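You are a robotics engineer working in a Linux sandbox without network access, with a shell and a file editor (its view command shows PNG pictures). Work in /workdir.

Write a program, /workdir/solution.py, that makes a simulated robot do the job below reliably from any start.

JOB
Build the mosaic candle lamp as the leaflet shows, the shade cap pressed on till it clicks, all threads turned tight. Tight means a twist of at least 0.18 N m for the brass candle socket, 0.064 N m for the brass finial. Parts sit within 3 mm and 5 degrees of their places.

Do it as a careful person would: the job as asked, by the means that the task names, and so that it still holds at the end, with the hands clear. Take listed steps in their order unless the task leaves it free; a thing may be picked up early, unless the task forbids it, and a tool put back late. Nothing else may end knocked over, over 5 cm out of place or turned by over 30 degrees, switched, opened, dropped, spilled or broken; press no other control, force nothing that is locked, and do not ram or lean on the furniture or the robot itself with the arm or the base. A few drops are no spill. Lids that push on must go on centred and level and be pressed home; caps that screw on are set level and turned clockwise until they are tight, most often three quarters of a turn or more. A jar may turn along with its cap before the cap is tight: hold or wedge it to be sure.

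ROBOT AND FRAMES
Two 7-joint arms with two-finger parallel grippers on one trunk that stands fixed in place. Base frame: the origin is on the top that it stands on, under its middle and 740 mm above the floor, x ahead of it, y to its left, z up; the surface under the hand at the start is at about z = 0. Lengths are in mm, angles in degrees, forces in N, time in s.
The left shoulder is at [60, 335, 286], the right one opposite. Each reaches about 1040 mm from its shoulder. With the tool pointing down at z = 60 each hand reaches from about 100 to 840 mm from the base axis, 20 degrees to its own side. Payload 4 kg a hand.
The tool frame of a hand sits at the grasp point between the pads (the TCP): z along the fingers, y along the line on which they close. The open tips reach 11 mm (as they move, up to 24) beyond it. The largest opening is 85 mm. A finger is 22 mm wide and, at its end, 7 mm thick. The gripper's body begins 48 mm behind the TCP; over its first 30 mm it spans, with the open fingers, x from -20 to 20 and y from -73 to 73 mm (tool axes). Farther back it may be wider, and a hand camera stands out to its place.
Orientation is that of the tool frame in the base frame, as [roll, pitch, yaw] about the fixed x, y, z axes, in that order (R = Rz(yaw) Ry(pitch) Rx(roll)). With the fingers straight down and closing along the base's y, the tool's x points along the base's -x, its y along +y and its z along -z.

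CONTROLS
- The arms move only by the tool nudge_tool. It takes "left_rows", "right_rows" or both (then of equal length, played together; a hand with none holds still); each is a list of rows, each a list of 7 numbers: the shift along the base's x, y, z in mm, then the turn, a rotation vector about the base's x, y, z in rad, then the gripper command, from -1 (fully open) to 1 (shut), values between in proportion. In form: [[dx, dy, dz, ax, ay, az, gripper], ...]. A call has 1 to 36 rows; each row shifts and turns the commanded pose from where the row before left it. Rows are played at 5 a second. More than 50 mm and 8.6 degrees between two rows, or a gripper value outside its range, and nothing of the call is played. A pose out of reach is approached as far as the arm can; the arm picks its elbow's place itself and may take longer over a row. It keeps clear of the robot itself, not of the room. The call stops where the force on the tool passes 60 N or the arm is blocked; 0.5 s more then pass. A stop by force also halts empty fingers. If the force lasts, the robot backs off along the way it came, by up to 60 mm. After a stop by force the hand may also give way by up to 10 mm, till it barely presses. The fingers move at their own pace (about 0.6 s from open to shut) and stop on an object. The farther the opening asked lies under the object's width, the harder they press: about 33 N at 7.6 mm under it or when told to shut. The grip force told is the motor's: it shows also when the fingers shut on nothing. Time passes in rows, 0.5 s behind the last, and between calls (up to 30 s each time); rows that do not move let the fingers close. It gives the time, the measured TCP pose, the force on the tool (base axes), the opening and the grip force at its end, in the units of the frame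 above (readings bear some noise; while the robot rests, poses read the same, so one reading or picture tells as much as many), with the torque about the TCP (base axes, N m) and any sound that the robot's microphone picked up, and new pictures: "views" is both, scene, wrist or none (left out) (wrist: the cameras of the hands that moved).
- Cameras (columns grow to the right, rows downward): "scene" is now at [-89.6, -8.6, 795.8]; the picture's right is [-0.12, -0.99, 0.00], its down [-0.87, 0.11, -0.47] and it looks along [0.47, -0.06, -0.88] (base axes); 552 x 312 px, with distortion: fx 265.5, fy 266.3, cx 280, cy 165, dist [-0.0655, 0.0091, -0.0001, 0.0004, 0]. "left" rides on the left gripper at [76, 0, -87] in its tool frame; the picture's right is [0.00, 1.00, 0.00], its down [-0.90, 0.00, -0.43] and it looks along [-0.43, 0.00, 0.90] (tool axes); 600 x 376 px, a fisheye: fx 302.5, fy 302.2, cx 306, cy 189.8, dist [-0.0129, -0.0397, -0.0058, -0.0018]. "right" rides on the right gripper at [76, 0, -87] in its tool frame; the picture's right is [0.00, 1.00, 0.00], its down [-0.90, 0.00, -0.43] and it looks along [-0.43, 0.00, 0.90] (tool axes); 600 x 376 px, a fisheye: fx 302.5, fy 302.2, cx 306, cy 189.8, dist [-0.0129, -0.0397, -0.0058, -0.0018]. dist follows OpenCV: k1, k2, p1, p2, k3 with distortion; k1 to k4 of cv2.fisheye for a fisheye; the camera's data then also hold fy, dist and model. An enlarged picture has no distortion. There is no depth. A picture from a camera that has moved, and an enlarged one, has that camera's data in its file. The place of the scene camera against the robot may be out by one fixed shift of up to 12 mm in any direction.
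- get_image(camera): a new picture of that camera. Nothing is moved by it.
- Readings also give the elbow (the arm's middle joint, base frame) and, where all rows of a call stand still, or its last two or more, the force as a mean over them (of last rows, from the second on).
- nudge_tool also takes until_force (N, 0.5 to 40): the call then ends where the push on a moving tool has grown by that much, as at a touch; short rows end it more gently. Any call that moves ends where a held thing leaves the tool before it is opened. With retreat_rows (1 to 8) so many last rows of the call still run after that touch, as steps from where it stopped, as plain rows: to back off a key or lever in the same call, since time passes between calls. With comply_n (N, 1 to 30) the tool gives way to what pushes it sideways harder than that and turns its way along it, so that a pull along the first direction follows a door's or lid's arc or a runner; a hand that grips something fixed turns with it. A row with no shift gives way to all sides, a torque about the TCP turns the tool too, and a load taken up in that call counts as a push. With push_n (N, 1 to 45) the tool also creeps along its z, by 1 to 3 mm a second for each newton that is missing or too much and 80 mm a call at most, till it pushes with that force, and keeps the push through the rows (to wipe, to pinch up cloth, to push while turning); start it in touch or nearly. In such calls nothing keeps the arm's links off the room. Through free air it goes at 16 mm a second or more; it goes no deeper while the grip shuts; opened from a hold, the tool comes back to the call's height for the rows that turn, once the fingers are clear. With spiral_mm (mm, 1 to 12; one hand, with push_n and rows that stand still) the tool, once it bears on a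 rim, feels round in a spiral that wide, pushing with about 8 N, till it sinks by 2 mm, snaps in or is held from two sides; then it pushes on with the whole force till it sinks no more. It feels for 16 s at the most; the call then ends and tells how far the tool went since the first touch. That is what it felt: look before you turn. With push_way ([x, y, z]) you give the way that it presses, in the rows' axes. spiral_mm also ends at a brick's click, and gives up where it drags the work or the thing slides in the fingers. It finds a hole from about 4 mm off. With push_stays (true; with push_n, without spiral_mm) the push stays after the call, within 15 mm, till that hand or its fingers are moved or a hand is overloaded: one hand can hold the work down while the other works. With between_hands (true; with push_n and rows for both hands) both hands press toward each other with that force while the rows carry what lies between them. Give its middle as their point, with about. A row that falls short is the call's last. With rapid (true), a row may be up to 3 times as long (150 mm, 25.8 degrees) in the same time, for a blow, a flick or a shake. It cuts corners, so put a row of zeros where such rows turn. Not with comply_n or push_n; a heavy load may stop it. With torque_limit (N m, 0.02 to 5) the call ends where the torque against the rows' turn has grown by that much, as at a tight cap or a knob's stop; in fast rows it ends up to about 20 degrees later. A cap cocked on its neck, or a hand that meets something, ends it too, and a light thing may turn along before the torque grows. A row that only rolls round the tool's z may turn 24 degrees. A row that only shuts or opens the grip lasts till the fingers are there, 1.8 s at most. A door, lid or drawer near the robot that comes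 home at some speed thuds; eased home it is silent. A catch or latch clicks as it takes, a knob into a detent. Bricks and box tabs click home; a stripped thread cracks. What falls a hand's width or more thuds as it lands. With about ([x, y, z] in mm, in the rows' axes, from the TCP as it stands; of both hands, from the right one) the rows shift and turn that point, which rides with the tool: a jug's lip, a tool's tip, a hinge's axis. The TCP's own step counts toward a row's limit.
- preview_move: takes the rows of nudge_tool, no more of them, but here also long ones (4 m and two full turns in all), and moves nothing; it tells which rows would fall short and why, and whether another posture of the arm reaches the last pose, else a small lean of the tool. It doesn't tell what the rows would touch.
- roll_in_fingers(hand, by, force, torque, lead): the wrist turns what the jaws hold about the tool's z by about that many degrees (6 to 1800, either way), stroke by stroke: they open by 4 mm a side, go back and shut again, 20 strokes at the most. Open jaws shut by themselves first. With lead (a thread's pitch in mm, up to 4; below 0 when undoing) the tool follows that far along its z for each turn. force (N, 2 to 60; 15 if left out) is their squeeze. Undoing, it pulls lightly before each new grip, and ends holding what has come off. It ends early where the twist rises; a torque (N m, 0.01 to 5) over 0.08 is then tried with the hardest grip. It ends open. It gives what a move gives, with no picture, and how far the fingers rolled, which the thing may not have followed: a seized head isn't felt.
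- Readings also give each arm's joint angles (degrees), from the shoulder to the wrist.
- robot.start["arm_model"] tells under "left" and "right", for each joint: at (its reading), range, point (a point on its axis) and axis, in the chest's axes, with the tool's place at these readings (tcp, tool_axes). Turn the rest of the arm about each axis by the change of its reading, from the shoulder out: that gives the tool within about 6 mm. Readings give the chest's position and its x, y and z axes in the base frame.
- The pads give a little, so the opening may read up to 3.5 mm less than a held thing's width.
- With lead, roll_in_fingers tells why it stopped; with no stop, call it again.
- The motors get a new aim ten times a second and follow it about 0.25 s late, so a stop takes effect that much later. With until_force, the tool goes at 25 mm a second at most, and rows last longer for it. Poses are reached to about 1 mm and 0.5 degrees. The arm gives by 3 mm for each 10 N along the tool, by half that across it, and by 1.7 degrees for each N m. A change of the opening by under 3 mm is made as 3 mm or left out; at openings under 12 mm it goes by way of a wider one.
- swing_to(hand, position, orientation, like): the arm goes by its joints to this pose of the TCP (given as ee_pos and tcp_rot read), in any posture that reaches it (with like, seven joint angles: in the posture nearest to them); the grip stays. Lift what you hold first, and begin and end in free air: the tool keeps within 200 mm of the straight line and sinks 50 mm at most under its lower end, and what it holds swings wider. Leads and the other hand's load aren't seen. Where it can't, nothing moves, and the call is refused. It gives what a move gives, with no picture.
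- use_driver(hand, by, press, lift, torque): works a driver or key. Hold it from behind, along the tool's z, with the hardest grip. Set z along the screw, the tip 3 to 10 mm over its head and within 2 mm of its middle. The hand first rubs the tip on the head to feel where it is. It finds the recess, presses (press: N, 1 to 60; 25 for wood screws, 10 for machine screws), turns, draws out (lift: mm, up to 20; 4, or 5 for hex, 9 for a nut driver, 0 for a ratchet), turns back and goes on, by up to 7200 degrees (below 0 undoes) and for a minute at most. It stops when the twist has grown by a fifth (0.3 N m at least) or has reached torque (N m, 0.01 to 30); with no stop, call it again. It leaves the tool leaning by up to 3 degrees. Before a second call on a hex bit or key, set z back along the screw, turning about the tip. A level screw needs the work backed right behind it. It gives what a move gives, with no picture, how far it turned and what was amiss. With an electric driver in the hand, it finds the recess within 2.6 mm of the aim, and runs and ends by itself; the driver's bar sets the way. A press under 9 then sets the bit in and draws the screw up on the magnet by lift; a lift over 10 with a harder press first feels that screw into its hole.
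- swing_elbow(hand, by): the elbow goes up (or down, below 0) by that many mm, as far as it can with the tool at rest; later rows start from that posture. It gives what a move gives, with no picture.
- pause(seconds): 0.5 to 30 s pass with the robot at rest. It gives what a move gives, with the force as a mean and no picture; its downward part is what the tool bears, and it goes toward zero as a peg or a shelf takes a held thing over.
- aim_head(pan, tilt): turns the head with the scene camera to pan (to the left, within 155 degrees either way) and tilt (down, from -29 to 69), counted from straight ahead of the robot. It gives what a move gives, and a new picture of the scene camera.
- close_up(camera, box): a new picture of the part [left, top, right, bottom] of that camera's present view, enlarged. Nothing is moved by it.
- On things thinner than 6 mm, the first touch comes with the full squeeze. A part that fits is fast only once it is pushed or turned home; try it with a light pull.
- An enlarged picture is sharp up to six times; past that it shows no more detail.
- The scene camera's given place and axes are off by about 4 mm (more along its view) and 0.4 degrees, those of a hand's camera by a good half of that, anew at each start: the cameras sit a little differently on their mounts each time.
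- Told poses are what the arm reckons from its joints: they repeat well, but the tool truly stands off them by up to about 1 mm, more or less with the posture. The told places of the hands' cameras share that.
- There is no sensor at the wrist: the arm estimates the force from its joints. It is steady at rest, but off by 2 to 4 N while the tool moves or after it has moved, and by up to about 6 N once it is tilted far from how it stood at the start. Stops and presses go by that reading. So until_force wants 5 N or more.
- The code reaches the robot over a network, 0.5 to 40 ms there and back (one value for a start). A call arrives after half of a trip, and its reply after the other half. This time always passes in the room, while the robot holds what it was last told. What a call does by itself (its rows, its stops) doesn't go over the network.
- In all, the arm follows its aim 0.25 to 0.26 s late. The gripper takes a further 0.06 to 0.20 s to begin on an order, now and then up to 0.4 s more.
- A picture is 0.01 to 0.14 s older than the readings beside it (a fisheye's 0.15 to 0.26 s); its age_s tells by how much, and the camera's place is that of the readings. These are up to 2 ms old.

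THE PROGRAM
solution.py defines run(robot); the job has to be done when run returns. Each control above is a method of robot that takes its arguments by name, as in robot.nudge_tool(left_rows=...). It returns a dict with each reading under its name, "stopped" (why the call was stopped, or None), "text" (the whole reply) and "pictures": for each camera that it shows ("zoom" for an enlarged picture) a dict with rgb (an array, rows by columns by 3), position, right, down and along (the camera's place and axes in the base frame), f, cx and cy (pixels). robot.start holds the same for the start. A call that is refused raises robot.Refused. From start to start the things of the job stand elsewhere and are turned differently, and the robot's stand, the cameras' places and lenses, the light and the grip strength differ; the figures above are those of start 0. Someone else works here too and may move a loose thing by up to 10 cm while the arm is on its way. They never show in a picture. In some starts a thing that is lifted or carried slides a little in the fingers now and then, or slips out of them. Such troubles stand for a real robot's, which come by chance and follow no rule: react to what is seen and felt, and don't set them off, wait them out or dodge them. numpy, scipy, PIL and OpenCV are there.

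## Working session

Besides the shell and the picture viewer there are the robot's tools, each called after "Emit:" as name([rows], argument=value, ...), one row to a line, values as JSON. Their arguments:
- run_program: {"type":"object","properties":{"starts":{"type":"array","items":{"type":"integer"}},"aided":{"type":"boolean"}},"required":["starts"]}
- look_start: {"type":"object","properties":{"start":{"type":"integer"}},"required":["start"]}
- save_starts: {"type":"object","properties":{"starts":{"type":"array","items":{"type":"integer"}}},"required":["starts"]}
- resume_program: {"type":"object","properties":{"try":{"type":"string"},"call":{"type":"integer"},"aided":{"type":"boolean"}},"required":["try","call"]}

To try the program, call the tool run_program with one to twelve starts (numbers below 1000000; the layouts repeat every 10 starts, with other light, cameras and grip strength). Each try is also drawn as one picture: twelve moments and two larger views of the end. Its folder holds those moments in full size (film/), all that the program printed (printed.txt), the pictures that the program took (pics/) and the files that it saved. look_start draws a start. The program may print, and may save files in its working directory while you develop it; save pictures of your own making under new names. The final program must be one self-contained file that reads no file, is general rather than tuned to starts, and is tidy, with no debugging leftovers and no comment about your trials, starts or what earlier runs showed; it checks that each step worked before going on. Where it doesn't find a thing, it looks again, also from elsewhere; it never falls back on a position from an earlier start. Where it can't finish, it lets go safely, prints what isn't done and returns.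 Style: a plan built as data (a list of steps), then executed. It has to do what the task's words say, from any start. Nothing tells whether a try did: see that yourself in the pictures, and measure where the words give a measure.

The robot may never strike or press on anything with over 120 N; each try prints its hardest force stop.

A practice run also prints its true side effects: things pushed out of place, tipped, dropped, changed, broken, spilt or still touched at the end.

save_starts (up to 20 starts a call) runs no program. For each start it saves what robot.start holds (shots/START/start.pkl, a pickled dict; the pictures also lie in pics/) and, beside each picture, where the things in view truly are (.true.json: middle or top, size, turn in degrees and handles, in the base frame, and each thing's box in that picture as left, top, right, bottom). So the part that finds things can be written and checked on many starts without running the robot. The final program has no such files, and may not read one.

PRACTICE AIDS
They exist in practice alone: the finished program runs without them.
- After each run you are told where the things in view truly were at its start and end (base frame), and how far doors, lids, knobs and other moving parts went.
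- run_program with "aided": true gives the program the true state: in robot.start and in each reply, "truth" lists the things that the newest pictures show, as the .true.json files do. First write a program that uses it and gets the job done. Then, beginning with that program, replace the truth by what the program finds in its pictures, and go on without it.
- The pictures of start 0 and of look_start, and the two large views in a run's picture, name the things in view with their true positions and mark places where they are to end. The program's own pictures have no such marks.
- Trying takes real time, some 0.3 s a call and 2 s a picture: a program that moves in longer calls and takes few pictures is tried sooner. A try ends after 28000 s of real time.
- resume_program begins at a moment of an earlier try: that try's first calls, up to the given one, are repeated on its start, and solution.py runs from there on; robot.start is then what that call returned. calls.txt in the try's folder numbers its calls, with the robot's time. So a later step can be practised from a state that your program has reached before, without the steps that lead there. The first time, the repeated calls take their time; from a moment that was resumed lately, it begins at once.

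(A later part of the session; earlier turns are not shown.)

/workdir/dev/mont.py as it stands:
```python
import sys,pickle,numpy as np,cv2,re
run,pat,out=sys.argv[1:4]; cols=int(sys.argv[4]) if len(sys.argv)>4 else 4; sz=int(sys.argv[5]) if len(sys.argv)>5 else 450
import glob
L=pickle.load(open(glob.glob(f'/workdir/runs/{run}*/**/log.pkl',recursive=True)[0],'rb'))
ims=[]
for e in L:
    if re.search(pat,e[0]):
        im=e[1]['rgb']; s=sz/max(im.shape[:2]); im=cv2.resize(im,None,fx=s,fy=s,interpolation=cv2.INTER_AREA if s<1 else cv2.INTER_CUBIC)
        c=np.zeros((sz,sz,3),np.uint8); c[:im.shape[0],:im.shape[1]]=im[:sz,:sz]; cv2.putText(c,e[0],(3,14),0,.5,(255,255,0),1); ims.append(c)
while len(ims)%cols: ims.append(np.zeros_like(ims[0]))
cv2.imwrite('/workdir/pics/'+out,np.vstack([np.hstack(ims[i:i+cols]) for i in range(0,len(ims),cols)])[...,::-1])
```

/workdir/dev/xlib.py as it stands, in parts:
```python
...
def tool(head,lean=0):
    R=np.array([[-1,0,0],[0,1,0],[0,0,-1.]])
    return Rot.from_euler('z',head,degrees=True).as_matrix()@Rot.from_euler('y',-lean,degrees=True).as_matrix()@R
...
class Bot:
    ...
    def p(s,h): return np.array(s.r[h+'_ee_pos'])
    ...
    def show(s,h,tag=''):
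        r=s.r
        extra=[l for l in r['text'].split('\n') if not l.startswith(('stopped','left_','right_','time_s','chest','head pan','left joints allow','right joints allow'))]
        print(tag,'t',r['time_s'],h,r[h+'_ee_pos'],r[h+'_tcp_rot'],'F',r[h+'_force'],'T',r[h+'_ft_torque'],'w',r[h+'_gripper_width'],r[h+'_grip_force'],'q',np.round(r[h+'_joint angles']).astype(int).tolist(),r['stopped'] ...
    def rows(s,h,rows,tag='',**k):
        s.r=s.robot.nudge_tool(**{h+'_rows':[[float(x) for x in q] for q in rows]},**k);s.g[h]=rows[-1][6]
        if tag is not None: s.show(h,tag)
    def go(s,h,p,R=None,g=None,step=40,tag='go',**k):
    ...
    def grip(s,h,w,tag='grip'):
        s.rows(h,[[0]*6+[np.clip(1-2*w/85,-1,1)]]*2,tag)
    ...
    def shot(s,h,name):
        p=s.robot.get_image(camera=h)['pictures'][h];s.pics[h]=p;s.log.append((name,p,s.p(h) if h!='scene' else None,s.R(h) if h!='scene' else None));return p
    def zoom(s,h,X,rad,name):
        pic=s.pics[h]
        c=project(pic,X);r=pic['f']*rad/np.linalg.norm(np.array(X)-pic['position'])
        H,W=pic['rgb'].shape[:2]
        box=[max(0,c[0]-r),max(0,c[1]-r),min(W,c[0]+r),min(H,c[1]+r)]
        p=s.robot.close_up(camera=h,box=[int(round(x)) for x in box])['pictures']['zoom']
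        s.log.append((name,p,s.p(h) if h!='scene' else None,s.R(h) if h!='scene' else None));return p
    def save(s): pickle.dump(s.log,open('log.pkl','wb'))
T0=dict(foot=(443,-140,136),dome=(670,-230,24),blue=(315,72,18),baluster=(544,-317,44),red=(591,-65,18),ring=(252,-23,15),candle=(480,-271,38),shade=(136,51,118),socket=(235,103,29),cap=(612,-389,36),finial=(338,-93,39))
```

Emit:
resume_program(try="008_start0", call=92, aided=true)

```text
start 0: the program ran to its end; ended at 344 s after 14 calls; force stops 0; side effects: none; picture: runs/009_start0/film.png
truly, at the start (base frame, mm): brass lamp foot middle [443.0, -140.0, 68.0], turned 146.0 degrees; brass dome middle [670.0, -230.0, 12.0], turned 109.0 degrees; blue bead middle [315.0, 72.0, 9.0], turned 103.0 degrees; brass baluster middle [544.0, -317.0, 22.0], turned 120.0 degrees; red bead middle [591.0, -65.0, 9.0], turned 107.0 degrees; brass shade ring middle [252.0, -23.0, 8.0], turned 169.0 degrees; short lamp candle middle [480.0, -271.0, 19.0], turned 161.0 degrees; mosaic lamp shade middle [136.0, 51.0, 59.0], turned 145.0 degrees; brass candle socket middle [235.0, 103.0, 15.0], turned -77.0 degrees; brass shade cap middle [612.0, -389.0, 18.0], turned -74.0 degrees; brass finial middle [338.0, -93.0, 20.0], turned -16.0 degrees; leaflet middle [368.0, -370.0, 133.0], turned 132.0 degrees
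truly, at the end (base frame, mm): brass lamp foot middle [443.0, -140.0, 68.0], turned 146.0 degrees; brass dome middle [443.0, -139.0, 30.0], turned 106.0 degrees; blue bead middle [443.0, -139.0, 51.0], turned 114.0 degrees; brass baluster middle [443.0, -139.0, 82.0], turned 71.0 degrees; red bead middle [443.0, -139.0, 113.0], turned 108.0 degrees; brass shade ring middle [443.0, -140.0, 129.0], turned 167.0 degrees; short lamp candle middle [480.0, -271.0, 19.0], turned 161.0 degrees; mosaic lamp shade middle [136.0, 51.0, 59.0], turned 145.0 degrees; brass candle socket middle [443.0, -140.0, 140.0], turned -90.0 degrees; brass shade cap middle [612.0, -389.0, 18.0], turned -74.0 degrees; brass finial middle [338.0, -93.0, 20.0], turned -16.0 degrees; leaflet middle [368.0, -370.0, 133.0], turned 132.0 degrees
truly, parts that move: pide box lid flap turns from 90 (shut) to 0 (open) degrees: 0 at the start, 0 to 0 on the way, 0 at the end
andle socket', 'centre': [443.0, -140.0, 140.0], 'size': [33.0, 33.0, 29.0], 'yaw': -89.0, 'tilt': 0, 'foot_top_z': [126.0, 155.0]}, {'name': 'brass shade cap', 'centre': [612.0, -389.0, 18.0], 'size': [52.0, 52.0, 36.0], 'yaw': -74.0, 'tilt': 0, 'foot_top_z': [0.0, 36.0]}, {'name': 'brass finial', 'centre': [338.0, -93.0, 20.0], 'size': [25.0, 25.0, 39.0], 'yaw': -16.0, 'tilt': 0, 'foot_top_z': [0.0, 39.0]}, {'name': 'leaflet', 'centre': [368.0, -370.0, 133.0], 'size': [420.0, 193.0, 265.0], 'yaw': 132.0, 'tilt': 0, 'foot_top_z': [0.0, 265.0]}]
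roll t 343.9 right [443.3, -139.7, 163.3] [-179.9, 0.5, -14.3] F [-1.5, -0.8, 0.7] T [0.19, -0.13, 0.06] w 47.5 0.0 q [34, 26, 12, 103, -7, 53, -34] the twist at the wrist rose to the torque asked for ['fingers rolled: 1.0', 'strokes: 2']
[{'name': 'brass lamp foot', 'centre': [443.0, -140.0, 68.0], 'size': [116.0, 116.0, 136.0], 'yaw': 146.0, 'tilt': 0, 'foot_top_z': [0.0, 136.0]}, {'name': 'brass dome', 'centre': [443.0, -139.0, 30.0], 'size': [52.0, 49.0, 24.0], 'yaw': 106.0, 'tilt': 0, 'foot_top_z': [18.0, 42.0]}, {'name': 'blue bead', 'centre': [443.0, -139.0, 51.0], 'size': [27.0, 26.0, 18.0], 'yaw': 114.0, 'tilt': 0, 'foot_top_z': [42.0, 60.0]}, {'name': 'brass baluster', 'centre': [443.0, -139.0, 82.0], 'size': [33.0, 31.0, 44.0], 'yaw': 71.0, 'tilt': 0, 'foot_top_z': [60.0, 104.0]}, {'name': 'red bead', 'centre': [443.0, -139.0, 113.0], 'size': [27.0, 26.0, 18.0], 'yaw': 108.0, 'tilt': 0, 'foot_top_z': [104.0, 122.0]}, {'name': 'brass shade ring', 'centre': [443.0, -140.0, 129.0], 'size': [58.0, 58.0, 15.0], 'yaw': 167.0, 'tilt': 0, 'foot_top_z': [122.0, 137.0]}, {'name': 'short lamp candle', 'centre': [480.0, -271.0, 19.0], 'size': [24.0, 24.0, 38.0], 'yaw': 161.0, 'tilt': 0, 'foot_top_z': [0.0, 38.0]}, {'name': 'mosaic lamp shade', 'centre': [136.0, 51.0, 59.0], 'size': [108.0, 108.0, 118.0], 'yaw': 145.0, 'tilt': 0, 'foot_top_z': [0.0, 118.0]}, {'name': 'brass candle socket', 'centre': [443.0, -140.0, 140.0], 'size': [33.0, 33.0, 29.0], 'yaw': -90.0, 'tilt': 0, 'foot_top_z': [126.0, 155.0]}, {'name': 'brass shade cap', 'centre': [612.0, -389.0, 18.0], 'size': [52.0, 52.0, 36.0], 'yaw': -74.0, 'tilt': 0, 'foot_top_z': [0.0, 36.0]}, {'name': 'brass finial', 'centre': [338.0, -93.0, 20.0], 'size': [25.0, 25.0, 39.0], 'yaw': -16.0, 'tilt': 0, 'foot_top_z': [0.0,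 39.0]}, {'name': 'leaflet', 'centre': [368.0, -370.0, 133.0], 'size': [420.0, 193.0, 265.0], 'yaw': 132.0, 'tilt': 0, 'foot_top_z': [0.0, 265.0]}]
```

```bash
cd /workdir; cut -c1-420 runs/009*/printed.txt | grep -v "^\[{"; grep -o "'brass candle socket[^}]*" runs/009*/printed.txt;  grep -o "'brass lamp foot[^}]*" runs/009*/printed.txt; grep "fingers rolled" runs/009*/printed.txt | sed -n 2p | cut -c1-2000 | sed "s/'truth.*//"
```

```text
dict_keys(['stopped', 'text', 'time_s', 'left_ee_pos', 'left_tcp_rot', 'left_force', 'left_ft_torque', 'left_gripper_width', 'left_grip_force', 'left_joint angles', 'left_elbow', 'right_ee_pos', 'right_tcp_rot', 'right_force', 'right_ft_torque', 'right_gripper_width', 'right_grip_force', 'right_joint angles', 'right_elbow', "right joints allow a turn about the tool's z of", 'chest position', 'chest axes', 'head pan, 
grip t 135.4 right [443.3, -139.7, 165.9] [-179.7, 0.0, 0.1] F [-1.7, -0.1, 0.7] T [-0.02, -0.28, 0.05] w 41.5 0.0 q [8, 28, -26, 102, 14, 54, -40]  
go t 136.4 right [443.4, -139.6, 171.4] [-179.7, 0.0, 0.1] F [-1.7, -0.3, 0.3] T [0.08, -0.34, -0.04] w 41.5 0.1 q [8, 27, -26, 101, 14, 55, -40]  
grip t 137.7 right [443.4, -139.9, 171.4] [-179.9, 0.0, 0.0] F [-2.1, 0.3, 0.5] T [0.0, -0.37, 0.06] w 31.6 32.7 q [8, 27, -26, 101, 14, 55, -40]  
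roll t 189.6 right [441.7, -139.6, 169.5] [-180.0, 0.3, 179.8] F [-1.7, 0.2, 0.5] T [0.07, -0.22, 0.21] w 47.5 0.1 q [64, 33, 57, 104, -32, 60, -175]  ['fingers rolled: 720.0', 'strokes: 5']
{'stopped': None, 'time_s': 189.6, 'left_ee_pos': [449.9, 200.2, 200.4], 'left_tcp_rot': [54.3, 90.0, -35.7], 'left_force': [0.9, 4.8, 1.3], 'left_mean force': [1.04, 4.74, 1.31], 'left_ft_torque': [0.39, 0.29, -0.17], 'left_gripper_width': 85.2, 'left_grip_force': 0.1, 'left_joint angles': [-24.4, 58.3, 0.8, 108.7, -65.9, 96.0, -11.6], 'left_elbow': [383.9, 482.9, 507.0], 'right_ee_pos': [441.7, -139.6, 169.5], 'rig
roll t 250.1 right [442.8, -139.6, 166.3] [-179.6, -0.1, 179.7] F [-1.1, 0.5, 0.9] T [-0.07, -0.13, 0.2] w 47.5 0.0 q [65, 34, 59, 104, -33, 61, -174]  ['fingers rolled: 720.0', 'strokes: 5']
roll t 310.7 right [442.9, -139.7, 163.4] [179.6, -0.3, 179.5] F [-1.1, 0.1, 0.4] T [0.08, -0.09, 0.1] w 47.5 0.0 q [64, 34, 57, 104, -33, 61, -174]  ['fingers rolled: 720.0', 'strokes: 5']
roll t 332.2 right [443.2, -139.7, 163.2] [-179.9, 0.5, -12.9] F [-2.4, 0.7, -0.4] T [-0.13, -0.2, 0.0] w 47.5 0.1 q [34, 26, 12, 103, -7, 53, -32] the twist at the wrist rose to the torque asked for ['fingers rolled: 2.0', 'strokes: 2']
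roll t 343.9 right [443.3, -139.7, 163.3] [-179.9, 0.5, -14.3] F [-1.5, -0.8, 0.7] T [0.19, -0.13, 0.06] w 47.5 0.0 q [34, 26, 12, 103, -7, 53, -34] the twist at the wrist rose to the torque asked for ['fingers rolled: 1.0', 'strokes: 2']
'brass candle socket', 'centre': [443.0, -140.0, 145.0], 'size': [33.0, 33.0, 29.0], 'yaw': -75.0, 'tilt': 0, 'foot_top_z': [131.0, 160.0]
'brass candle socket', 'centre': [443.0, -140.0, 145.0], 'size': [33.0, 33.0, 29.0], 'yaw': -75.0, 'tilt': 0, 'foot_top_z': [131.0, 160.0]
'brass candle socket', 'centre': [443.0, -140.0, 143.0], 'size': [33.0, 33.0, 29.0], 'yaw': -75.0, 'tilt': 0, 'foot_top_z': [128.0, 157.0]
'brass candle socket', 'centre': [443.0, -140.0, 140.0], 'size': [33.0, 33.0, 29.0], 'yaw': -75.0, 'tilt': 0, 'foot_top_z': [126.0, 155.0]
'brass candle socket', 'centre': [443.0, -140.0, 140.0], 'size': [33.0, 33.0, 29.0], 'yaw': -89.0, 'tilt': 0, 'foot_top_z': [126.0, 155.0]
'brass candle socket', 'centre': [443.0, -140.0, 140.0], 'size': [33.0, 33.0, 29.0], 'yaw': -90.0, 'tilt': 0, 'foot_top_z': [126.0, 155.0]
'brass lamp foot', 'centre': [443.0, -140.0, 68.0], 'size': [116.0, 116.0, 136.0], 'yaw': 146.0, 'tilt': 0, 'foot_top_z': [0.0, 136.0]
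'brass lamp foot', 'centre': [443.0, -140.0, 68.0], 'size': [116.0, 116.0, 136.0], 'yaw': 146.0, 'tilt': 0, 'foot_top_z': [0.0, 136.0]
'brass lamp foot', 'centre': [443.0, -140.0, 68.0], 'size': [116.0, 116.0, 136.0], 'yaw': 146.0, 'tilt': 0, 'foot_top_z': [0.0, 136.0]
'brass lamp foot', 'centre': [443.0, -140.0, 68.0], 'size': [116.0, 116.0, 136.0], 'yaw': 146.0, 'tilt': 0, 'foot_top_z': [0.0, 136.0]
'brass lamp foot', 'centre': [443.0, -140.0, 68.0], 'size': [116.0, 116.0, 136.0], 'yaw': 146.0, 'tilt': 0, 'foot_top_z': [0.0, 136.0]
'brass lamp foot', 'centre': [443.0, -140.0, 68.0], 'size': [116.0, 116.0, 136.0], 'yaw': 146.0, 'tilt': 0, 'foot_top_z': [0.0, 136.0]
{'stopped': None, 'time_s': 189.6, 'left_ee_pos': [449.9, 200.2, 200.4], 'left_tcp_rot': [54.3, 90.0, -35.7], 'left_force': [0.9, 4.8, 1.3], 'left_mean force': [1.04, 4.74, 1.31], 'left_ft_torque': [0.39, 0.29, -0.17], 'left_gripper_width': 85.2, 'left_grip_force': 0.1, 'left_joint angles': [-24.4, 58.3, 0.8, 108.7, -65.9, 96.0, -11.6], 'left_elbow': [383.9, 482.9, 507.0], 'right_ee_pos': [441.7, -139.6, 169.5], 'right_tcp_rot': [-180.0, 0.3, 179.8], 'right_force': [-1.7, 0.2, 0.5], 'right_mean force': [-1.7, 0.12, 0.02], 'right_ft_torque': [0.07, -0.22, 0.21], 'right_gripper_width': 47.5, 'right_grip_force': 0.1, 'right_joint angles': [64.5, 32.9, 57.2, 104.1, -31.7, 60.3, -175.4], 'right_elbow': [168.1, -122.8, 636.0], 'chest position': [-0.0, 0.1, 285.6], 'chest axes': [[1.0, 0.0, 0.0], [0.0, 1.0, 0.0], [0.0, 0.0, 1.0]], 'head pan, tilt': [-6.9, 61.7], 'fingers rolled': 720.0, 'strokes': 5, 
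```

```bash
cd /workdir; cat runs/009*/calls.txt | tail -16; cat > dev/e5.py <<'E'
def run(robot):
    b=Bot(robot);b.g['right']=1-2*47/85
    F=np.array([443,-140.])
    def tr(*names):
        r=robot.get_image(camera='scene')
        return [(t['name'][-6:],t['yaw'],t['foot_top_z']) for t in r['truth'] if any(n in t['name'] for n in names)]
    b.rows('right',[[0,0,0,0,0,.4,b.g['right']]]*6)
    b.grip('right',30)
    print(tr('foot','socket'))
    for i in range(26):
        b.rows('right',[[0,0,0,0,0,-np.radians(2),1],[0]*6+[1],[0]*6+[1]],tag=None)
        print(i,b.r['right_tcp_rot'][2],b.r['right_ft_torque'][2],b.r['right_force'],b.r['stopped'],b.r.get('sound'),tr('foot','socket') if i%2 else '')
    b.show('right')
E
cat dev/xlib.py dev/e5.py > solution.py
```

```text
91 132.7 s close_up
92 134.3 s nudge_tool
93 134.3 s get_image
94 135.4 s nudge_tool
95 136.4 s nudge_tool
96 137.7 s nudge_tool
97 189.6 s roll_in_fingers
98 189.6 s close_up
99 250.1 s roll_in_fingers
100 250.2 s close_up
101 310.7 s roll_in_fingers
102 310.7 s close_up
103 332.2 s roll_in_fingers
104 332.3 s close_up
105 343.9 s roll_in_fingers
106 343.9 s close_up
```

Emit:
resume_program(try="009_start0", call=101, aided=true)

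```text
start 0: the program ran to its end; ended at 344 s after 42 calls; force stops 0; side effects: mosaic cup is still touched; picture: runs/010_start0/film.png
truly, at the start (base frame, mm): brass lamp foot middle [443.0, -140.0, 68.0], turned 146.0 degrees; brass dome middle [670.0, -230.0, 12.0], turned 109.0 degrees; blue bead middle [315.0, 72.0, 9.0], turned 103.0 degrees; brass baluster middle [544.0, -317.0, 22.0], turned 120.0 degrees; red bead middle [591.0, -65.0, 9.0], turned 107.0 degrees; brass shade ring middle [252.0, -23.0, 8.0], turned 169.0 degrees; short lamp candle middle [480.0, -271.0, 19.0], turned 161.0 degrees; mosaic lamp shade middle [136.0, 51.0, 59.0], turned 145.0 degrees; brass candle socket middle [235.0, 103.0, 15.0], turned -77.0 degrees; brass shade cap middle [612.0, -389.0, 18.0], turned -74.0 degrees; brass finial middle [338.0, -93.0, 20.0], turned -16.0 degrees; leaflet middle [368.0, -370.0, 133.0], turned 132.0 degrees
truly, at the end (base frame, mm): brass lamp foot middle [443.0, -140.0, 68.0], turned 142.0 degrees; brass dome middle [443.0, -139.0, 30.0], turned 102.0 degrees; blue bead middle [443.0, -139.0, 51.0], turned 109.0 degrees; brass baluster middle [443.0, -139.0, 82.0], turned 66.0 degrees; red bead middle [443.0, -139.0, 113.0], turned 103.0 degrees; brass shade ring middle [442.0, -140.0, 129.0], turned 161.0 degrees; short lamp candle middle [480.0, -271.0, 19.0], turned 161.0 degrees; mosaic lamp shade middle [136.0, 51.0, 59.0], turned 145.0 degrees; brass candle socket middle [443.0, -140.0, 140.0], turned -104.0 degrees; brass shade cap middle [612.0, -389.0, 18.0], turned -74.0 degrees; brass finial middle [338.0, -93.0, 20.0], turned -16.0 degrees; leaflet middle [368.0, -370.0, 133.0], turned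 132.0 degrees
 t 313.0 right [442.6, -140.1, 163.6] [179.6, -0.4, -43.1] F [-2.2, 1.3, 1.6] T [-0.09, -0.18, 0.1] w 47.5 0.0 q [2, 30, -35, 102, 21, 55, -90]  
grip t 314.1 right [443.1, -140.3, 163.4] [179.6, -0.4, -43.1] F [-2.1, 1.2, 1.9] T [-0.05, -0.11, 0.07] w 32.4 18.6 q [3, 30, -35, 102, 21, 55, -89]  
[('p foot', 146.0, [0.0, 136.0]), ('socket', -75.0, [126.0, 155.0])]
0 -45.1 0.16 [-2.3, 1.0, 1.9] None None 
1 -46.9 0.15 [-1.3, 0.7, 1.8] None None [('p foot', 146.0, [0.0, 136.0]), ('socket', -79.0, [126.0, 155.0])]
2 -49.0 0.23 [-1.0, 0.8, 2.0] None None 
3 -50.8 0.33 [-1.7, 0.4, 2.6] None None [('p foot', 146.0, [0.0, 136.0]), ('socket', -83.0, [126.0, 155.0])]
4 -52.9 0.37 [-1.7, 0.9, 1.9] None None 
5 -54.6 0.38 [-1.5, 0.5, 1.4] None None [('p foot', 146.0, [0.0, 136.0]), ('socket', -87.0, [126.0, 155.0])]
6 -57.0 0.21 [-1.3, 0.3, 1.4] None None 
7 -58.7 0.18 [-1.3, 0.9, 1.4] None None [('p foot', 146.0, [0.0, 136.0]), ('socket', -88.0, [126.0, 155.0])]
8 -60.8 0.23 [-0.9, 0.7, 1.2] None None 
9 -63.0 0.17 [-0.9, -0.8, 0.8] None None [('p foot', 146.0, [0.0, 136.0]), ('socket', -88.0, [126.0, 155.0])]
10 -64.9 0.16 [-1.0, -0.6, 0.7] None None 
11 -67.1 0.02 [-1.1, 0.4, 0.9] None None [('p foot', 146.0, [0.0, 136.0]), ('socket', -88.0, [126.0, 155.0])]
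12 -69.1 0.02 [-1.2, 0.2, 1.2] None None 
13 -70.8 0.24 [-1.5, 0.7, 0.9] None None [('p foot', 146.0, [0.0, 136.0]), ('socket', -88.0, [126.0, 155.0])]
14 -72.6 0.31 [-1.3, 0.0, 0.5] None None 
15 -74.6 0.37 [-1.1, 0.3, 0.3] None None [('p foot', 145.0, [0.0, 136.0]), ('socket', -90.0, [126.0, 155.0])]
16 -76.8 0.34 [-0.9, -0.4, 0.7] None None 
17 -78.4 0.33 [-0.8, -0.4, 0.1] None None [('p foot', 145.0, [0.0, 136.0]), ('socket', -93.0, [126.0, 155.0])]
18 -80.6 0.46 [-0.9, 0.5, 0.5] None None 
19 -82.5 0.45 [-1.2, 0.1, 0.0] None None [('p foot', 145.0, [0.0, 136.0]), ('socket', -97.0, [126.0, 155.0])]
20 -84.6 0.39 [-1.4, 1.0, 0.1] None None 
21 -86.5 0.33 [-1.5, 1.6, 0.2] None None [('p foot', 144.0, [0.0, 136.0]), ('socket', -100.0, [126.0, 155.0])]
22 -88.7 0.45 [-1.7, 1.1, 0.1] None None 
23 -90.6 0.4 [-1.9, 1.3, 0.2] None None [('p foot', 143.0, [0.0, 136.0]), ('socket', -103.0, [126.0, 155.0])]
24 -92.7 0.25 [-0.1, 3.5, 0.1] None None 
25 -94.7 0.34 [-0.8, 1.6, 0.0] None None [('p foot', 142.0, [0.0, 136.0]), ('socket', -104.0, [126.0, 155.0])]
 t 343.9 right [442.6, -140.1, 163.4] [179.9, -0.2, -94.7] F [-0.8, 1.6, 0.0] T [-0.09, -0.14, 0.34] w 31.9 31.1 q [11, 27, -22, 102, 12, 53, -133]
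```

```bash
cd /workdir; cut -c1-250 runs/010*/printed.txt
```

```text
 t 313.0 right [442.6, -140.1, 163.6] [179.6, -0.4, -43.1] F [-2.2, 1.3, 1.6] T [-0.09, -0.18, 0.1] w 47.5 0.0 q [2, 30, -35, 102, 21, 55, -90]  
grip t 314.1 right [443.1, -140.3, 163.4] [179.6, -0.4, -43.1] F [-2.1, 1.2, 1.9] T [-0.05, -0.11, 0.07] w 32.4 18.6 q [3, 30, -35, 102, 21, 55, -89]  
[('p foot', 146.0, [0.0, 136.0]), ('socket', -75.0, [126.0, 155.0])]
0 -45.1 0.16 [-2.3, 1.0, 1.9] None None 
1 -46.9 0.15 [-1.3, 0.7, 1.8] None None [('p foot', 146.0, [0.0, 136.0]), ('socket', -79.0, [126.0, 155.0])]
2 -49.0 0.23 [-1.0, 0.8, 2.0] None None 
3 -50.8 0.33 [-1.7, 0.4, 2.6] None None [('p foot', 146.0, [0.0, 136.0]), ('socket', -83.0, [126.0, 155.0])]
4 -52.9 0.37 [-1.7, 0.9, 1.9] None None 
5 -54.6 0.38 [-1.5, 0.5, 1.4] None None [('p foot', 146.0, [0.0, 136.0]), ('socket', -87.0, [126.0, 155.0])]
6 -57.0 0.21 [-1.3, 0.3, 1.4] None None 
7 -58.7 0.18 [-1.3, 0.9, 1.4] None None [('p foot', 146.0, [0.0, 136.0]), ('socket', -88.0, [126.0, 155.0])]
8 -60.8 0.23 [-0.9, 0.7, 1.2] None None 
9 -63.0 0.17 [-0.9, -0.8, 0.8] None None [('p foot', 146.0, [0.0, 136.0]), ('socket', -88.0, [126.0, 155.0])]
10 -64.9 0.16 [-1.0, -0.6, 0.7] None None 
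11 -67.1 0.02 [-1.1, 0.4, 0.9] None None [('p foot', 146.0, [0.0, 136.0]), ('socket', -88.0, [126.0, 155.0])]
12 -69.1 0.02 [-1.2, 0.2, 1.2] None None 
13 -70.8 0.24 [-1.5, 0.7, 0.9] None None [('p foot', 146.0, [0.0, 136.0]), ('socket', -88.0, [126.0, 155.0])]
14 -72.6 0.31 [-1.3, 0.0, 0.5] None None 
15 -74.6 0.37 [-1.1, 0.3, 0.3] None None [('p foot', 145.0, [0.0, 136.0]), ('socket', -90.0, [126.0, 155.0])]
16 -76.8 0.34 [-0.9, -0.4, 0.7] None None 
17 -78.4 0.33 [-0.8, -0.4, 0.1] None None [('p foot', 145.0, [0.0, 136.0]), ('socket', -93.0, [126.0, 155.0])]
18 -80.6 0.46 [-0.9, 0.5, 0.5] None None 
19 -82.5 0.45 [-1.2, 0.1, 0.0] None None [('p foot', 145.0, [0.0, 136.0]), ('socket', -97.0, [126.0, 155.0])]
20 -84.6 0.39 [-1.4, 1.0, 0.1] None None 
21 -86.5 0.33 [-1.5, 1.6, 0.2] None None [('p foot', 144.0, [0.0, 136.0]), ('socket', -100.0, [126.0, 155.0])]
22 -88.7 0.45 [-1.7, 1.1, 0.1] None None 
23 -90.6 0.4 [-1.9, 1.3, 0.2] None None [('p foot', 143.0, [0.0, 136.0]), ('socket', -103.0, [126.0, 155.0])]
24 -92.7 0.25 [-0.1, 3.5, 0.1] None None 
25 -94.7 0.34 [-0.8, 1.6, 0.0] None None [('p foot', 142.0, [0.0, 136.0]), ('socket', -104.0, [126.0, 155.0])]
 t 343.9 right [442.6, -140.1, 163.4] [179.9, -0.2, -94.7] F [-0.8, 1.6, 0.0] T [-0.09, -0.14, 0.34] w 31.9 31.1 q [11, 27, -22, 102, 12, 53, -133]  
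```

```bash
cd /workdir; cat > dev/e6.py <<'E'
def run(robot):
    b=Bot(robot);b.g['right']=1-2*47/85
    F=np.array([443,-140.])
    b.go('right',[*F,220])
    b.go('right',[*F,220],tool(180))
    b.go('left',[450,200,300])
    b.shot('left','l')
    def pick(n,z,head,top):
        x,y,h=T0[n]
        R=tool(head)
        b.go('right',[*b.p('right')[:2],top],tag=None)
        b.go('right',[x,y,top],R,g=-1,tag=None)
        b.go('right',[x,y,z+25],R,tag=None)
        b.go('right',[x,y,z],R,tag=n)
        b.grip('right',0)
        b.go('right',[x,y,top],R,tag=None)
        b.go('right',[*F,top],tool(180),tag=None)
    for n,z,head,rim,top,f in [('candle',46,220,155,240,6),('shade',124,180,137,330,6),('cap',25,220,243.5,330,6)]:
        pick(n,z,head,top)
        b.go('right',[*F,rim+z+12],tool(180),tag=None)
        b.go('right',[*F,rim+z+5],tool(180),tag='above')
        b.zoom('left',[*F,rim],45,n+'_above')
        b.go('right',[*F,rim+z-25],tool(180),step=2,until_force=f,tag='down')
        b.rows('right',[[0]*6+[1]]*2,'rest')
        b.zoom('left',[*F,rim],45,n+'_down')
        if n=='cap':
            for i in range(8):
                b.rows('right',[[0,0,-.75,0,0,0,1]]*2+[[0]*6+[1]]*2,'press')
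                if 'click' in b.r['text']: break
            b.zoom('left',[*F,rim],45,n+'_pressed')
        b.grip('right',85)
        b.go('right',[*F,top],tag=None)
        b.zoom('left',[*F,rim],85,n+'_on')
    pick('finial',34,220,330)
    b.go('right',[*F,308],tool(180),tag='above')
    b.zoom('left',[*F,270],45,'finial_above')
    b.go('right',[*F,290],tool(180),step=2,until_force=6,tag='down')
    b.zoom('left',[*F,270],45,'finial_down')
    b.save()
E
cat dev/xlib.py dev/e6.py > solution.py
```

```text
(no output)
```

Emit:
resume_program(try="009_start0", call=106)

```text
start 0: the program ran to its end; ended at 436 s after 72 calls; force stops 0; side effects: mosaic finial is still touched; picture: runs/011_start0/film.png
truly, at the start (base frame, mm): brass lamp foot middle [443.0, -140.0, 68.0], turned 146.0 degrees; brass dome middle [670.0, -230.0, 12.0], turned 109.0 degrees; blue bead middle [315.0, 72.0, 9.0], turned 103.0 degrees; brass baluster middle [544.0, -317.0, 22.0], turned 120.0 degrees; red bead middle [591.0, -65.0, 9.0], turned 107.0 degrees; brass shade ring middle [252.0, -23.0, 8.0], turned 169.0 degrees; short lamp candle middle [480.0, -271.0, 19.0], turned 161.0 degrees; mosaic lamp shade middle [136.0, 51.0, 59.0], turned 145.0 degrees; brass candle socket middle [235.0, 103.0, 15.0], turned -77.0 degrees; brass shade cap middle [612.0, -389.0, 18.0], turned -74.0 degrees; brass finial middle [338.0, -93.0, 20.0], turned -16.0 degrees; leaflet middle [368.0, -370.0, 133.0], turned 132.0 degrees
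truly, at the end (base frame, mm): brass lamp foot middle [443.0, -140.0, 68.0], turned 146.0 degrees; brass dome middle [443.0, -139.0, 30.0], turned 106.0 degrees; blue bead middle [443.0, -139.0, 51.0], turned 114.0 degrees; brass baluster middle [443.0, -139.0, 82.0], turned 71.0 degrees; red bead middle [443.0, -139.0, 113.0], turned 108.0 degrees; brass shade ring middle [443.0, -140.0, 129.0], turned 167.0 degrees; short lamp candle middle [443.0, -140.0, 160.0], turned 115.0 degrees; mosaic lamp shade middle [443.0, -139.0, 185.0], turned 144.0 degrees; brass candle socket middle [443.0, -140.0, 140.0], turned -90.0 degrees; brass shade cap middle [443.0, -139.0, 251.0], turned -114.0 degrees; brass finial middle [443.0, -139.0, 286.0], turned -56.0 degrees; leaflet middle [368.0, -370.0, 133.0], turned 132.0 degrees
truly, parts that move: pide box lid flap turns from 90 (shut) to 0 (open) degrees: 0 at the start, 0 to 0 on the way, 0 at the end
2] T [0.1, -0.08, 0.23] w 52.4 33.6 q [31, 19, 7, 93, -2, 68, -24] stopped in row 10 (right hand): the force on the tool changed by as much as was asked; the commanded pose now lies on the row's line, as far along as the tool got 
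rest t 407.0 right [443.9, -139.7, 259.5] [-179.8, 0.1, -0.1] F [-1.0, 0.1, 2.1] T [0.09, -0.08, 0.2] w 52.4 32.7 q [31, 19, 7, 93, -2, 68, -24]  
press t 408.4 right [443.9, -139.6, 259.4] [-179.8, 0.0, -0.1] F [-1.0, 0.2, 3.9] T [0.05, -0.05, 0.22] w 52.4 32.7 q [31, 19, 7, 93, -2, 68, -24]  
press t 409.7 right [444.0, -139.5, 259.3] [-179.8, 0.0, -0.1] F [-1.7, -0.3, 7.7] T [0.05, -0.05, 0.22] w 52.4 32.7 q [31, 19, 7, 93, -2, 68, -24]  
press t 411.1 right [444.0, -139.5, 259.2] [-179.8, 0.0, -0.1] F [-2.3, -0.5, 9.5] T [0.05, -0.03, 0.22] w 52.4 33.3 q [31, 19, 7, 93, -2, 68, -24]  
press t 412.4 right [443.8, -139.6, 258.2] [-179.9, -0.1, -0.1] F [-3.6, -1.0, 11.8] T [-0.06, -0.07, 0.16] w 52.4 32.3 q [31, 19, 7, 93, -2, 68, -24]  ['heard: snap']
press t 413.7 right [443.8, -139.6, 258.2] [-179.9, -0.2, -0.1] F [-3.6, -1.2, 13.0] T [-0.04, -0.1, 0.13] w 52.4 32.9 q [31, 19, 7, 93, -2, 68, -24]  
press t 415.1 right [444.4, -139.6, 257.5] [-179.8, -0.3, -0.2] F [-3.7, -1.3, 15.5] T [-0.07, -0.04, 0.11] w 52.0 33.2 q [31, 19, 7, 93, -2, 68, -24]  
press t 416.4 right [444.2, -139.7, 255.5] [-179.8, -0.3, -0.2] F [-3.9, -1.1, 15.7] T [-0.13, -0.12, 0.1] w 52.0 32.2 q [31, 19, 7, 94, -2, 67, -24]  
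press t 417.7 right [444.2, -139.8, 254.5] [-179.8, -0.4, -0.3] F [-3.1, -1.4, 15.7] T [-0.05, -0.07, 0.13] w 52.0 32.1 q [31, 19, 7, 94, -2, 67, -24]  
grip t 419.5 right [444.0, -139.9, 254.5] [-179.8, -0.4, -0.3] F [-1.1, 0.3, 0.8] T [0.02, -0.09, 0.2] w 84.8 0.1 q [31, 19, 7, 94, -2, 67, -24]  
finial t 426.6 right [337.6, -92.6, 34.8] [179.9, -0.3, 40.3] F [-1.5, 0.0, 2.0] T [0.09, -0.17, 0.25] w 84.8 0.1 q [38, 35, -3, 122, 4, 23, -4]  
grip t 428.5 right [337.6, -92.6, 34.8] [179.9, -0.3, 40.3] F [-1.7, 0.3, 1.8] T [0.05, -0.19, 0.28] w 24.4 32.9 q [38, 35, -3, 122, 4, 23, -4]  
above t 433.5 right [442.6, -139.4, 308.3] [-179.8, 0.0, 0.1] F [-0.7, 1.1, 0.8] T [-0.07, -0.12, 0.08] w 24.4 32.9 q [30, 17, 6, 86, -2, 77, -24]  
down t 435.5 right [443.3, -139.7, 300.5] [-179.9, 0.1, 0.1] F [0.1, 1.4, 1.8] T [-0.2, 0.05, 0.01] w 24.4 32.8 q [30, 17, 6, 88, -2, 76, -24] stopped in row 7 (right hand): the force on the tool changed by as much as was asked; the commanded pose now lies on the row's line, as far along as the tool got
```

```bash
cd /workdir; python3 dev/mont.py 011 '_' m.png 4 420; tail -3 runs/011*/calls.txt | cut -c1-200; cat runs/011*/printed.txt | cut -c1-230
```

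```text
176 433.5 s close_up
177 435.5 s nudge_tool
178 435.5 s close_up
go t 345.1 right [442.8, -140.6, 219.8] [-179.9, 0.5, -14.3] F [-1.7, 1.2, 0.1] T [-0.17, -0.28, 0.09] w 47.5 0.0 q [35, 21, 12, 98, -6, 62, -35]  
go t 346.2 right [442.9, -139.9, 220.5] [-180.0, 0.0, 0.1] F [-0.9, 1.2, 1.5] T [-0.29, 0.07, 0.01] w 47.5 0.1 q [33, 21, 9, 98, -4, 62, -22]  
go t 347.6 left [450.0, 200.4, 299.7] [22.9, 90.0, -67.1] F [0.0, 2.2, -0.7] T [0.12, 0.11, -0.1] w 85.2 0.1 q [-25, 45, 0, 110, -67, 100, -23]  
candle t 352.9 right [479.8, -271.4, 46.1] [179.9, 0.4, 39.9] F [-0.2, 1.7, 0.7] T [-0.2, 0.07, 0.04] w 85.2 0.1 q [11, 37, 5, 110, -5, 33, 36]  
grip t 354.4 right [479.8, -271.4, 46.3] [179.9, 0.4, 39.9] F [-0.2, 1.8, 0.7] T [-0.19, 0.08, 0.03] w 23.6 32.3 q [11, 37, 5, 110, -5, 33, 36]  
above t 359.8 right [443.0, -140.1, 206.5] [179.9, 0.2, -0.3] F [-0.2, -0.5, 0.4] T [0.2, 0.0, 0.19] w 23.6 32.9 q [32, 22, 8, 99, -4, 60, -23]  
down t 362.8 right [442.5, -139.9, 187.2] [179.9, 0.5, -0.3] F [-1.2, 0.4, 1.9] T [0.12, 0.05, 0.13] w 23.6 33.0 q [32, 24, 8, 100, -4, 57, -23] stopped in row 12 (right hand): the force on the tool changed by as much as was asked
rest t 363.7 right [442.3, -139.9, 187.1] [179.9, 0.3, 0.2] F [-3.1, 0.2, 1.9] T [0.22, 0.12, 0.18] w 23.6 33.0 q [32, 23, 8, 101, -4, 57, -22]  
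grip t 365.1 right [442.5, -140.1, 186.9] [-179.8, 0.0, 0.2] F [-1.1, 0.7, 0.2] T [-0.04, 0.02, 0.12] w 85.2 0.1 q [32, 23, 8, 101, -4, 56, -22]  
shade t 373.1 right [135.4, 50.9, 123.6] [179.9, 0.1, 0.0] F [-1.4, -0.5, 1.7] T [0.22, -0.1, 0.23] w 85.2 0.1 q [72, 26, -9, 113, 6, 42, -84]  
grip t 374.9 right [135.3, 50.8, 123.7] [179.8, -0.3, 0.0] F [-1.6, -1.7, 1.1] T [0.32, -0.15, 0.19] w 43.6 32.6 q [72, 26, -9, 113, 6, 42, -85]  
above t 381.6 right [442.5, -139.8, 265.8] [179.8, 0.2, 0.3] F [-0.6, -0.7, -1.5] T [0.08, 0.06, 0.08] w 43.6 32.8 q [31, 18, 7, 92, -2, 70, -24]  
down t 384.5 right [443.3, -140.3, 249.5] [-179.7, 0.2, -0.2] F [-2.0, -0.2, -1.1] T [0.14, -0.17, 0.08] w 43.6 32.3 q [31, 19, 6, 94, -3, 67, -24] stopped in row 11 (right hand): the force on the tool changed by as much as was as
rest t 385.4 right [443.3, -140.3, 249.6] [-179.7, 0.1, -0.2] F [-1.9, -0.3, -1.7] T [0.14, -0.19, 0.06] w 43.6 32.5 q [31, 19, 6, 94, -3, 67, -24]  
grip t 386.8 right [443.5, -140.1, 249.7] [-179.7, 0.1, -0.2] F [-1.9, 0.0, 1.0] T [0.14, -0.23, 0.11] w 85.2 0.1 q [31, 19, 6, 94, -3, 67, -24]  
cap t 394.6 right [612.2, -388.4, 25.4] [179.9, 0.2, 39.9] F [-2.1, 0.1, -0.2] T [0.09, -0.15, 0.14] w 85.2 0.0 q [-4, 51, 4, 82, -4, 47, 49]  
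grip t 396.6 right [611.7, -388.3, 25.4] [179.8, 0.2, 40.0] F [-1.6, 0.4, -0.2] T [0.1, -0.19, 0.13] w 52.4 32.7 q [-4, 51, 4, 83, -4, 47, 49]  
above t 403.5 right [443.5, -139.8, 272.9] [179.7, 0.1, 0.4] F [-0.8, 0.2, -0.1] T [0.16, -0.09, 0.08] w 52.4 32.9 q [31, 18, 7, 91, -2, 71, -24]  
down t 406.1 right [443.9, -139.7, 259.5] [-179.8, 0.1, -0.1] F [-0.9, 0.1, 2.2] T [0.1, -0.08, 0.23] w 52.4 33.6 q [31, 19, 7, 93, -2, 68, -24] stopped in row 10 (right hand): the force on the tool changed by as much as was asked
rest t 407.0 right [443.9, -139.7, 259.5] [-179.8, 0.1, -0.1] F [-1.0, 0.1, 2.1] T [0.09, -0.08, 0.2] w 52.4 32.7 q [31, 19, 7, 93, -2, 68, -24]  
press t 408.4 right [443.9, -139.6, 259.4] [-179.8, 0.0, -0.1] F [-1.0, 0.2, 3.9] T [0.05, -0.05, 0.22] w 52.4 32.7 q [31, 19, 7, 93, -2, 68, -24]  
press t 409.7 right [444.0, -139.5, 259.3] [-179.8, 0.0, -0.1] F [-1.7, -0.3, 7.7] T [0.05, -0.05, 0.22] w 52.4 32.7 q [31, 19, 7, 93, -2, 68, -24]  
press t 411.1 right [444.0, -139.5, 259.2] [-179.8, 0.0, -0.1] F [-2.3, -0.5, 9.5] T [0.05, -0.03, 0.22] w 52.4 33.3 q [31, 19, 7, 93, -2, 68, -24]  
press t 412.4 right [443.8, -139.6, 258.2] [-179.9, -0.1, -0.1] F [-3.6, -1.0, 11.8] T [-0.06, -0.07, 0.16] w 52.4 32.3 q [31, 19, 7, 93, -2, 68, -24]  ['heard: snap']
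press t 413.7 right [443.8, -139.6, 258.2] [-179.9, -0.2, -0.1] F [-3.6, -1.2, 13.0] T [-0.04, -0.1, 0.13] w 52.4 32.9 q [31, 19, 7, 93, -2, 68, -24]  
press t 415.1 right [444.4, -139.6, 257.5] [-179.8, -0.3, -0.2] F [-3.7, -1.3, 15.5] T [-0.07, -0.04, 0.11] w 52.0 33.2 q [31, 19, 7, 93, -2, 68, -24]  
press t 416.4 right [444.2, -139.7, 255.5] [-179.8, -0.3, -0.2] F [-3.9, -1.1, 15.7] T [-0.13, -0.12, 0.1] w 52.0 32.2 q [31, 19, 7, 94, -2, 67, -24]  
press t 417.7 right [444.2, -139.8, 254.5] [-179.8, -0.4, -0.3] F [-3.1, -1.4, 15.7] T [-0.05, -0.07, 0.13] w 52.0 32.1 q [31, 19, 7, 94, -2, 67, -24]  
grip t 419.5 right [444.0, -139.9, 254.5] [-179.8, -0.4, -0.3] F [-1.1, 0.3, 0.8] T [0.02, -0.09, 0.2] w 84.8 0.1 q [31, 19, 7, 94, -2, 67, -24]  
finial t 426.6 right [337.6, -92.6, 34.8] [179.9, -0.3, 40.3] F [-1.5, 0.0, 2.0] T [0.09, -0.17, 0.25] w 84.8 0.1 q [38, 35, -3, 122, 4, 23, -4]  
grip t 428.5 right [337.6, -92.6, 34.8] [179.9, -0.3, 40.3] F [-1.7, 0.3, 1.8] T [0.05, -0.19, 0.28] w 24.4 32.9 q [38, 35, -3, 122, 4, 23, -4]  
above t 433.5 right [442.6, -139.4, 308.3] [-179.8, 0.0, 0.1] F [-0.7, 1.1, 0.8] T [-0.07, -0.12, 0.08] w 24.4 32.9 q [30, 17, 6, 86, -2, 77, -24]  
down t 435.5 right [443.3, -139.7, 300.5] [-179.9, 0.1, 0.1] F [0.1, 1.4, 1.8] T [-0.2, 0.05, 0.01] w 24.4 32.8 q [30, 17, 6, 88, -2, 76, -24] stopped in row 7 (right hand): the force on the tool changed by as much as was asked; t
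```

View /workdir/pics/m.png

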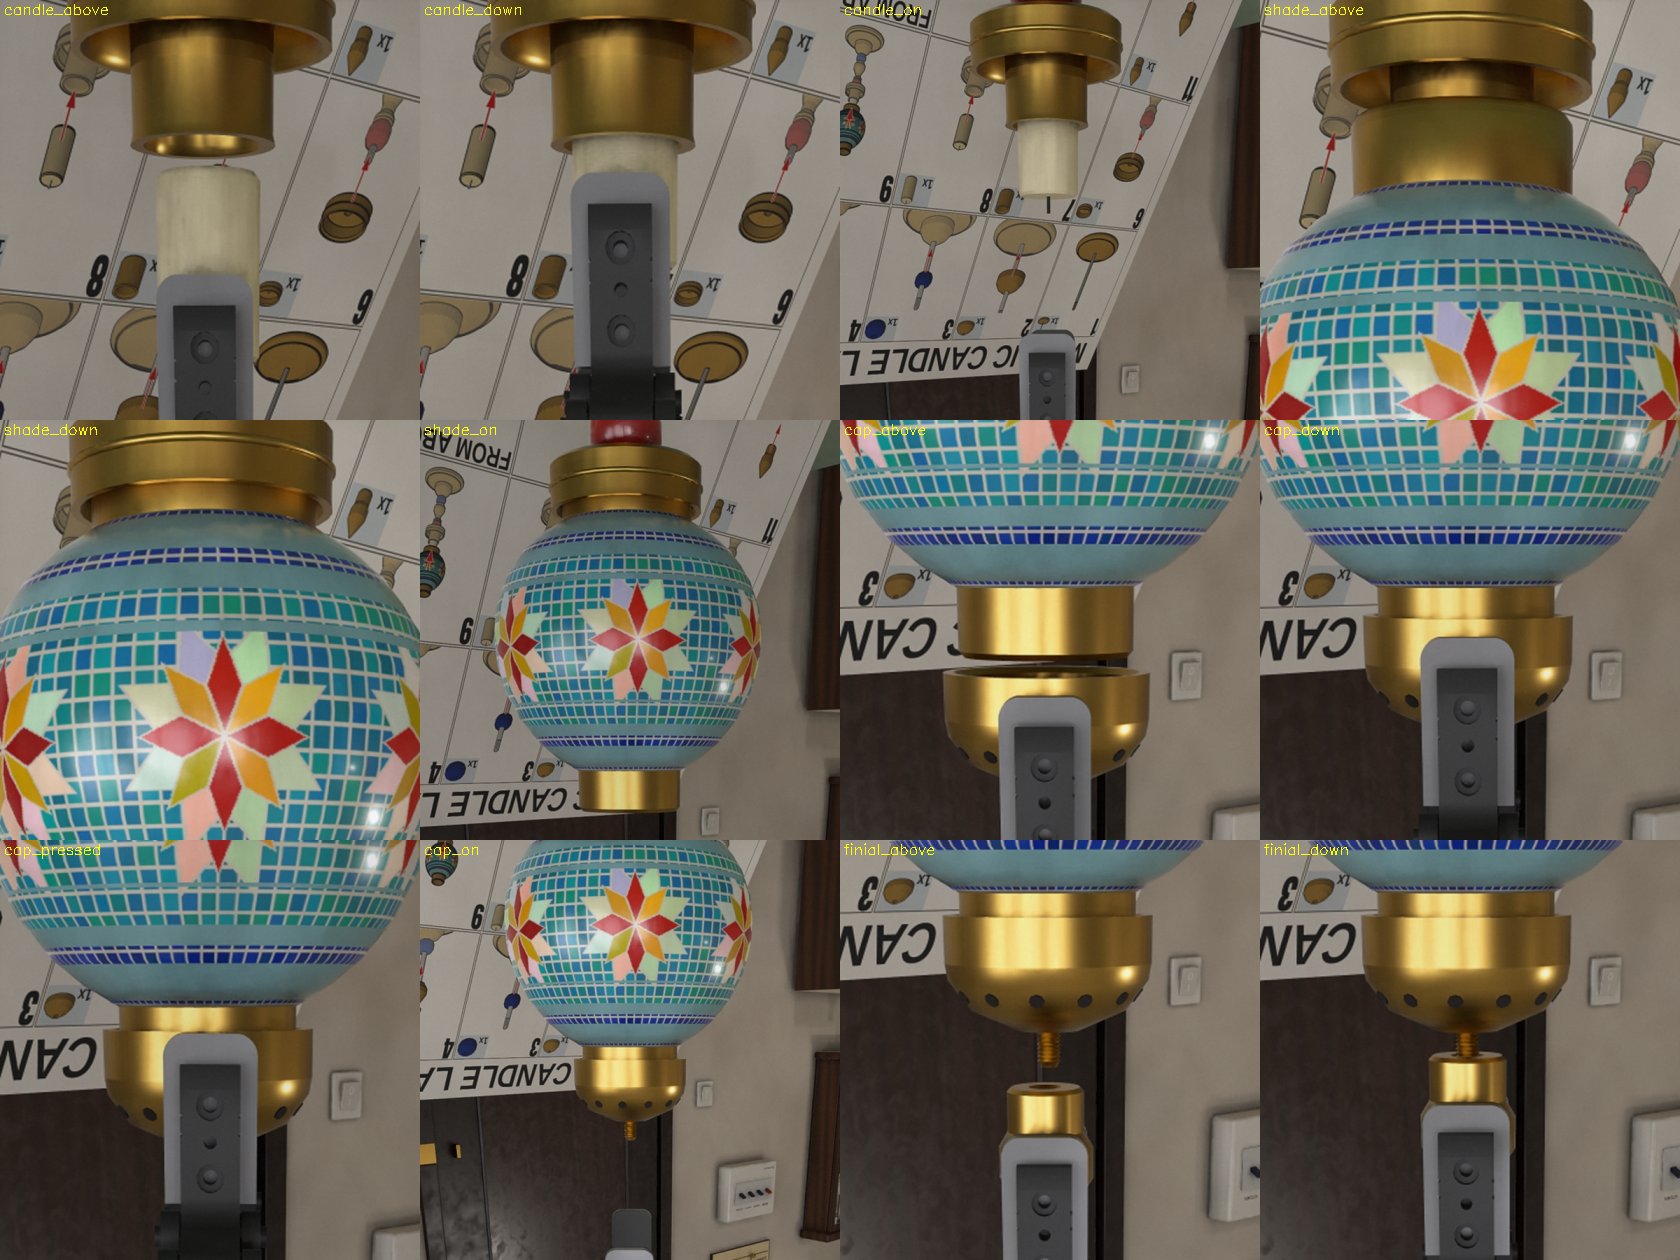

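```bash
cd /workdir; cat > dev/e7.py <<'E'
def run(robot):
    b=Bot(robot);b.g['right']=1
    F=np.array([443,-140.])
    def tr(*names):
        r=robot.get_image(camera='left')
        return [(t['name'][-6:],t['yaw'],t['foot_top_z'],t['tilt']) for t in r['truth'] if any(n in t['name'] for n in names)]
    N=('foot','finial','cap','lamp shade','ring')
    print(tr(*N))
    for i in range(9):
        b.r=robot.roll_in_fingers(hand='right',by=360,force=15,torque=0.1,lead=0.8)
        b.show('right','roll')
        print(tr(*N))
E
cat dev/xlib.py dev/e7.py > solution.py
```

```text
(no output)
```

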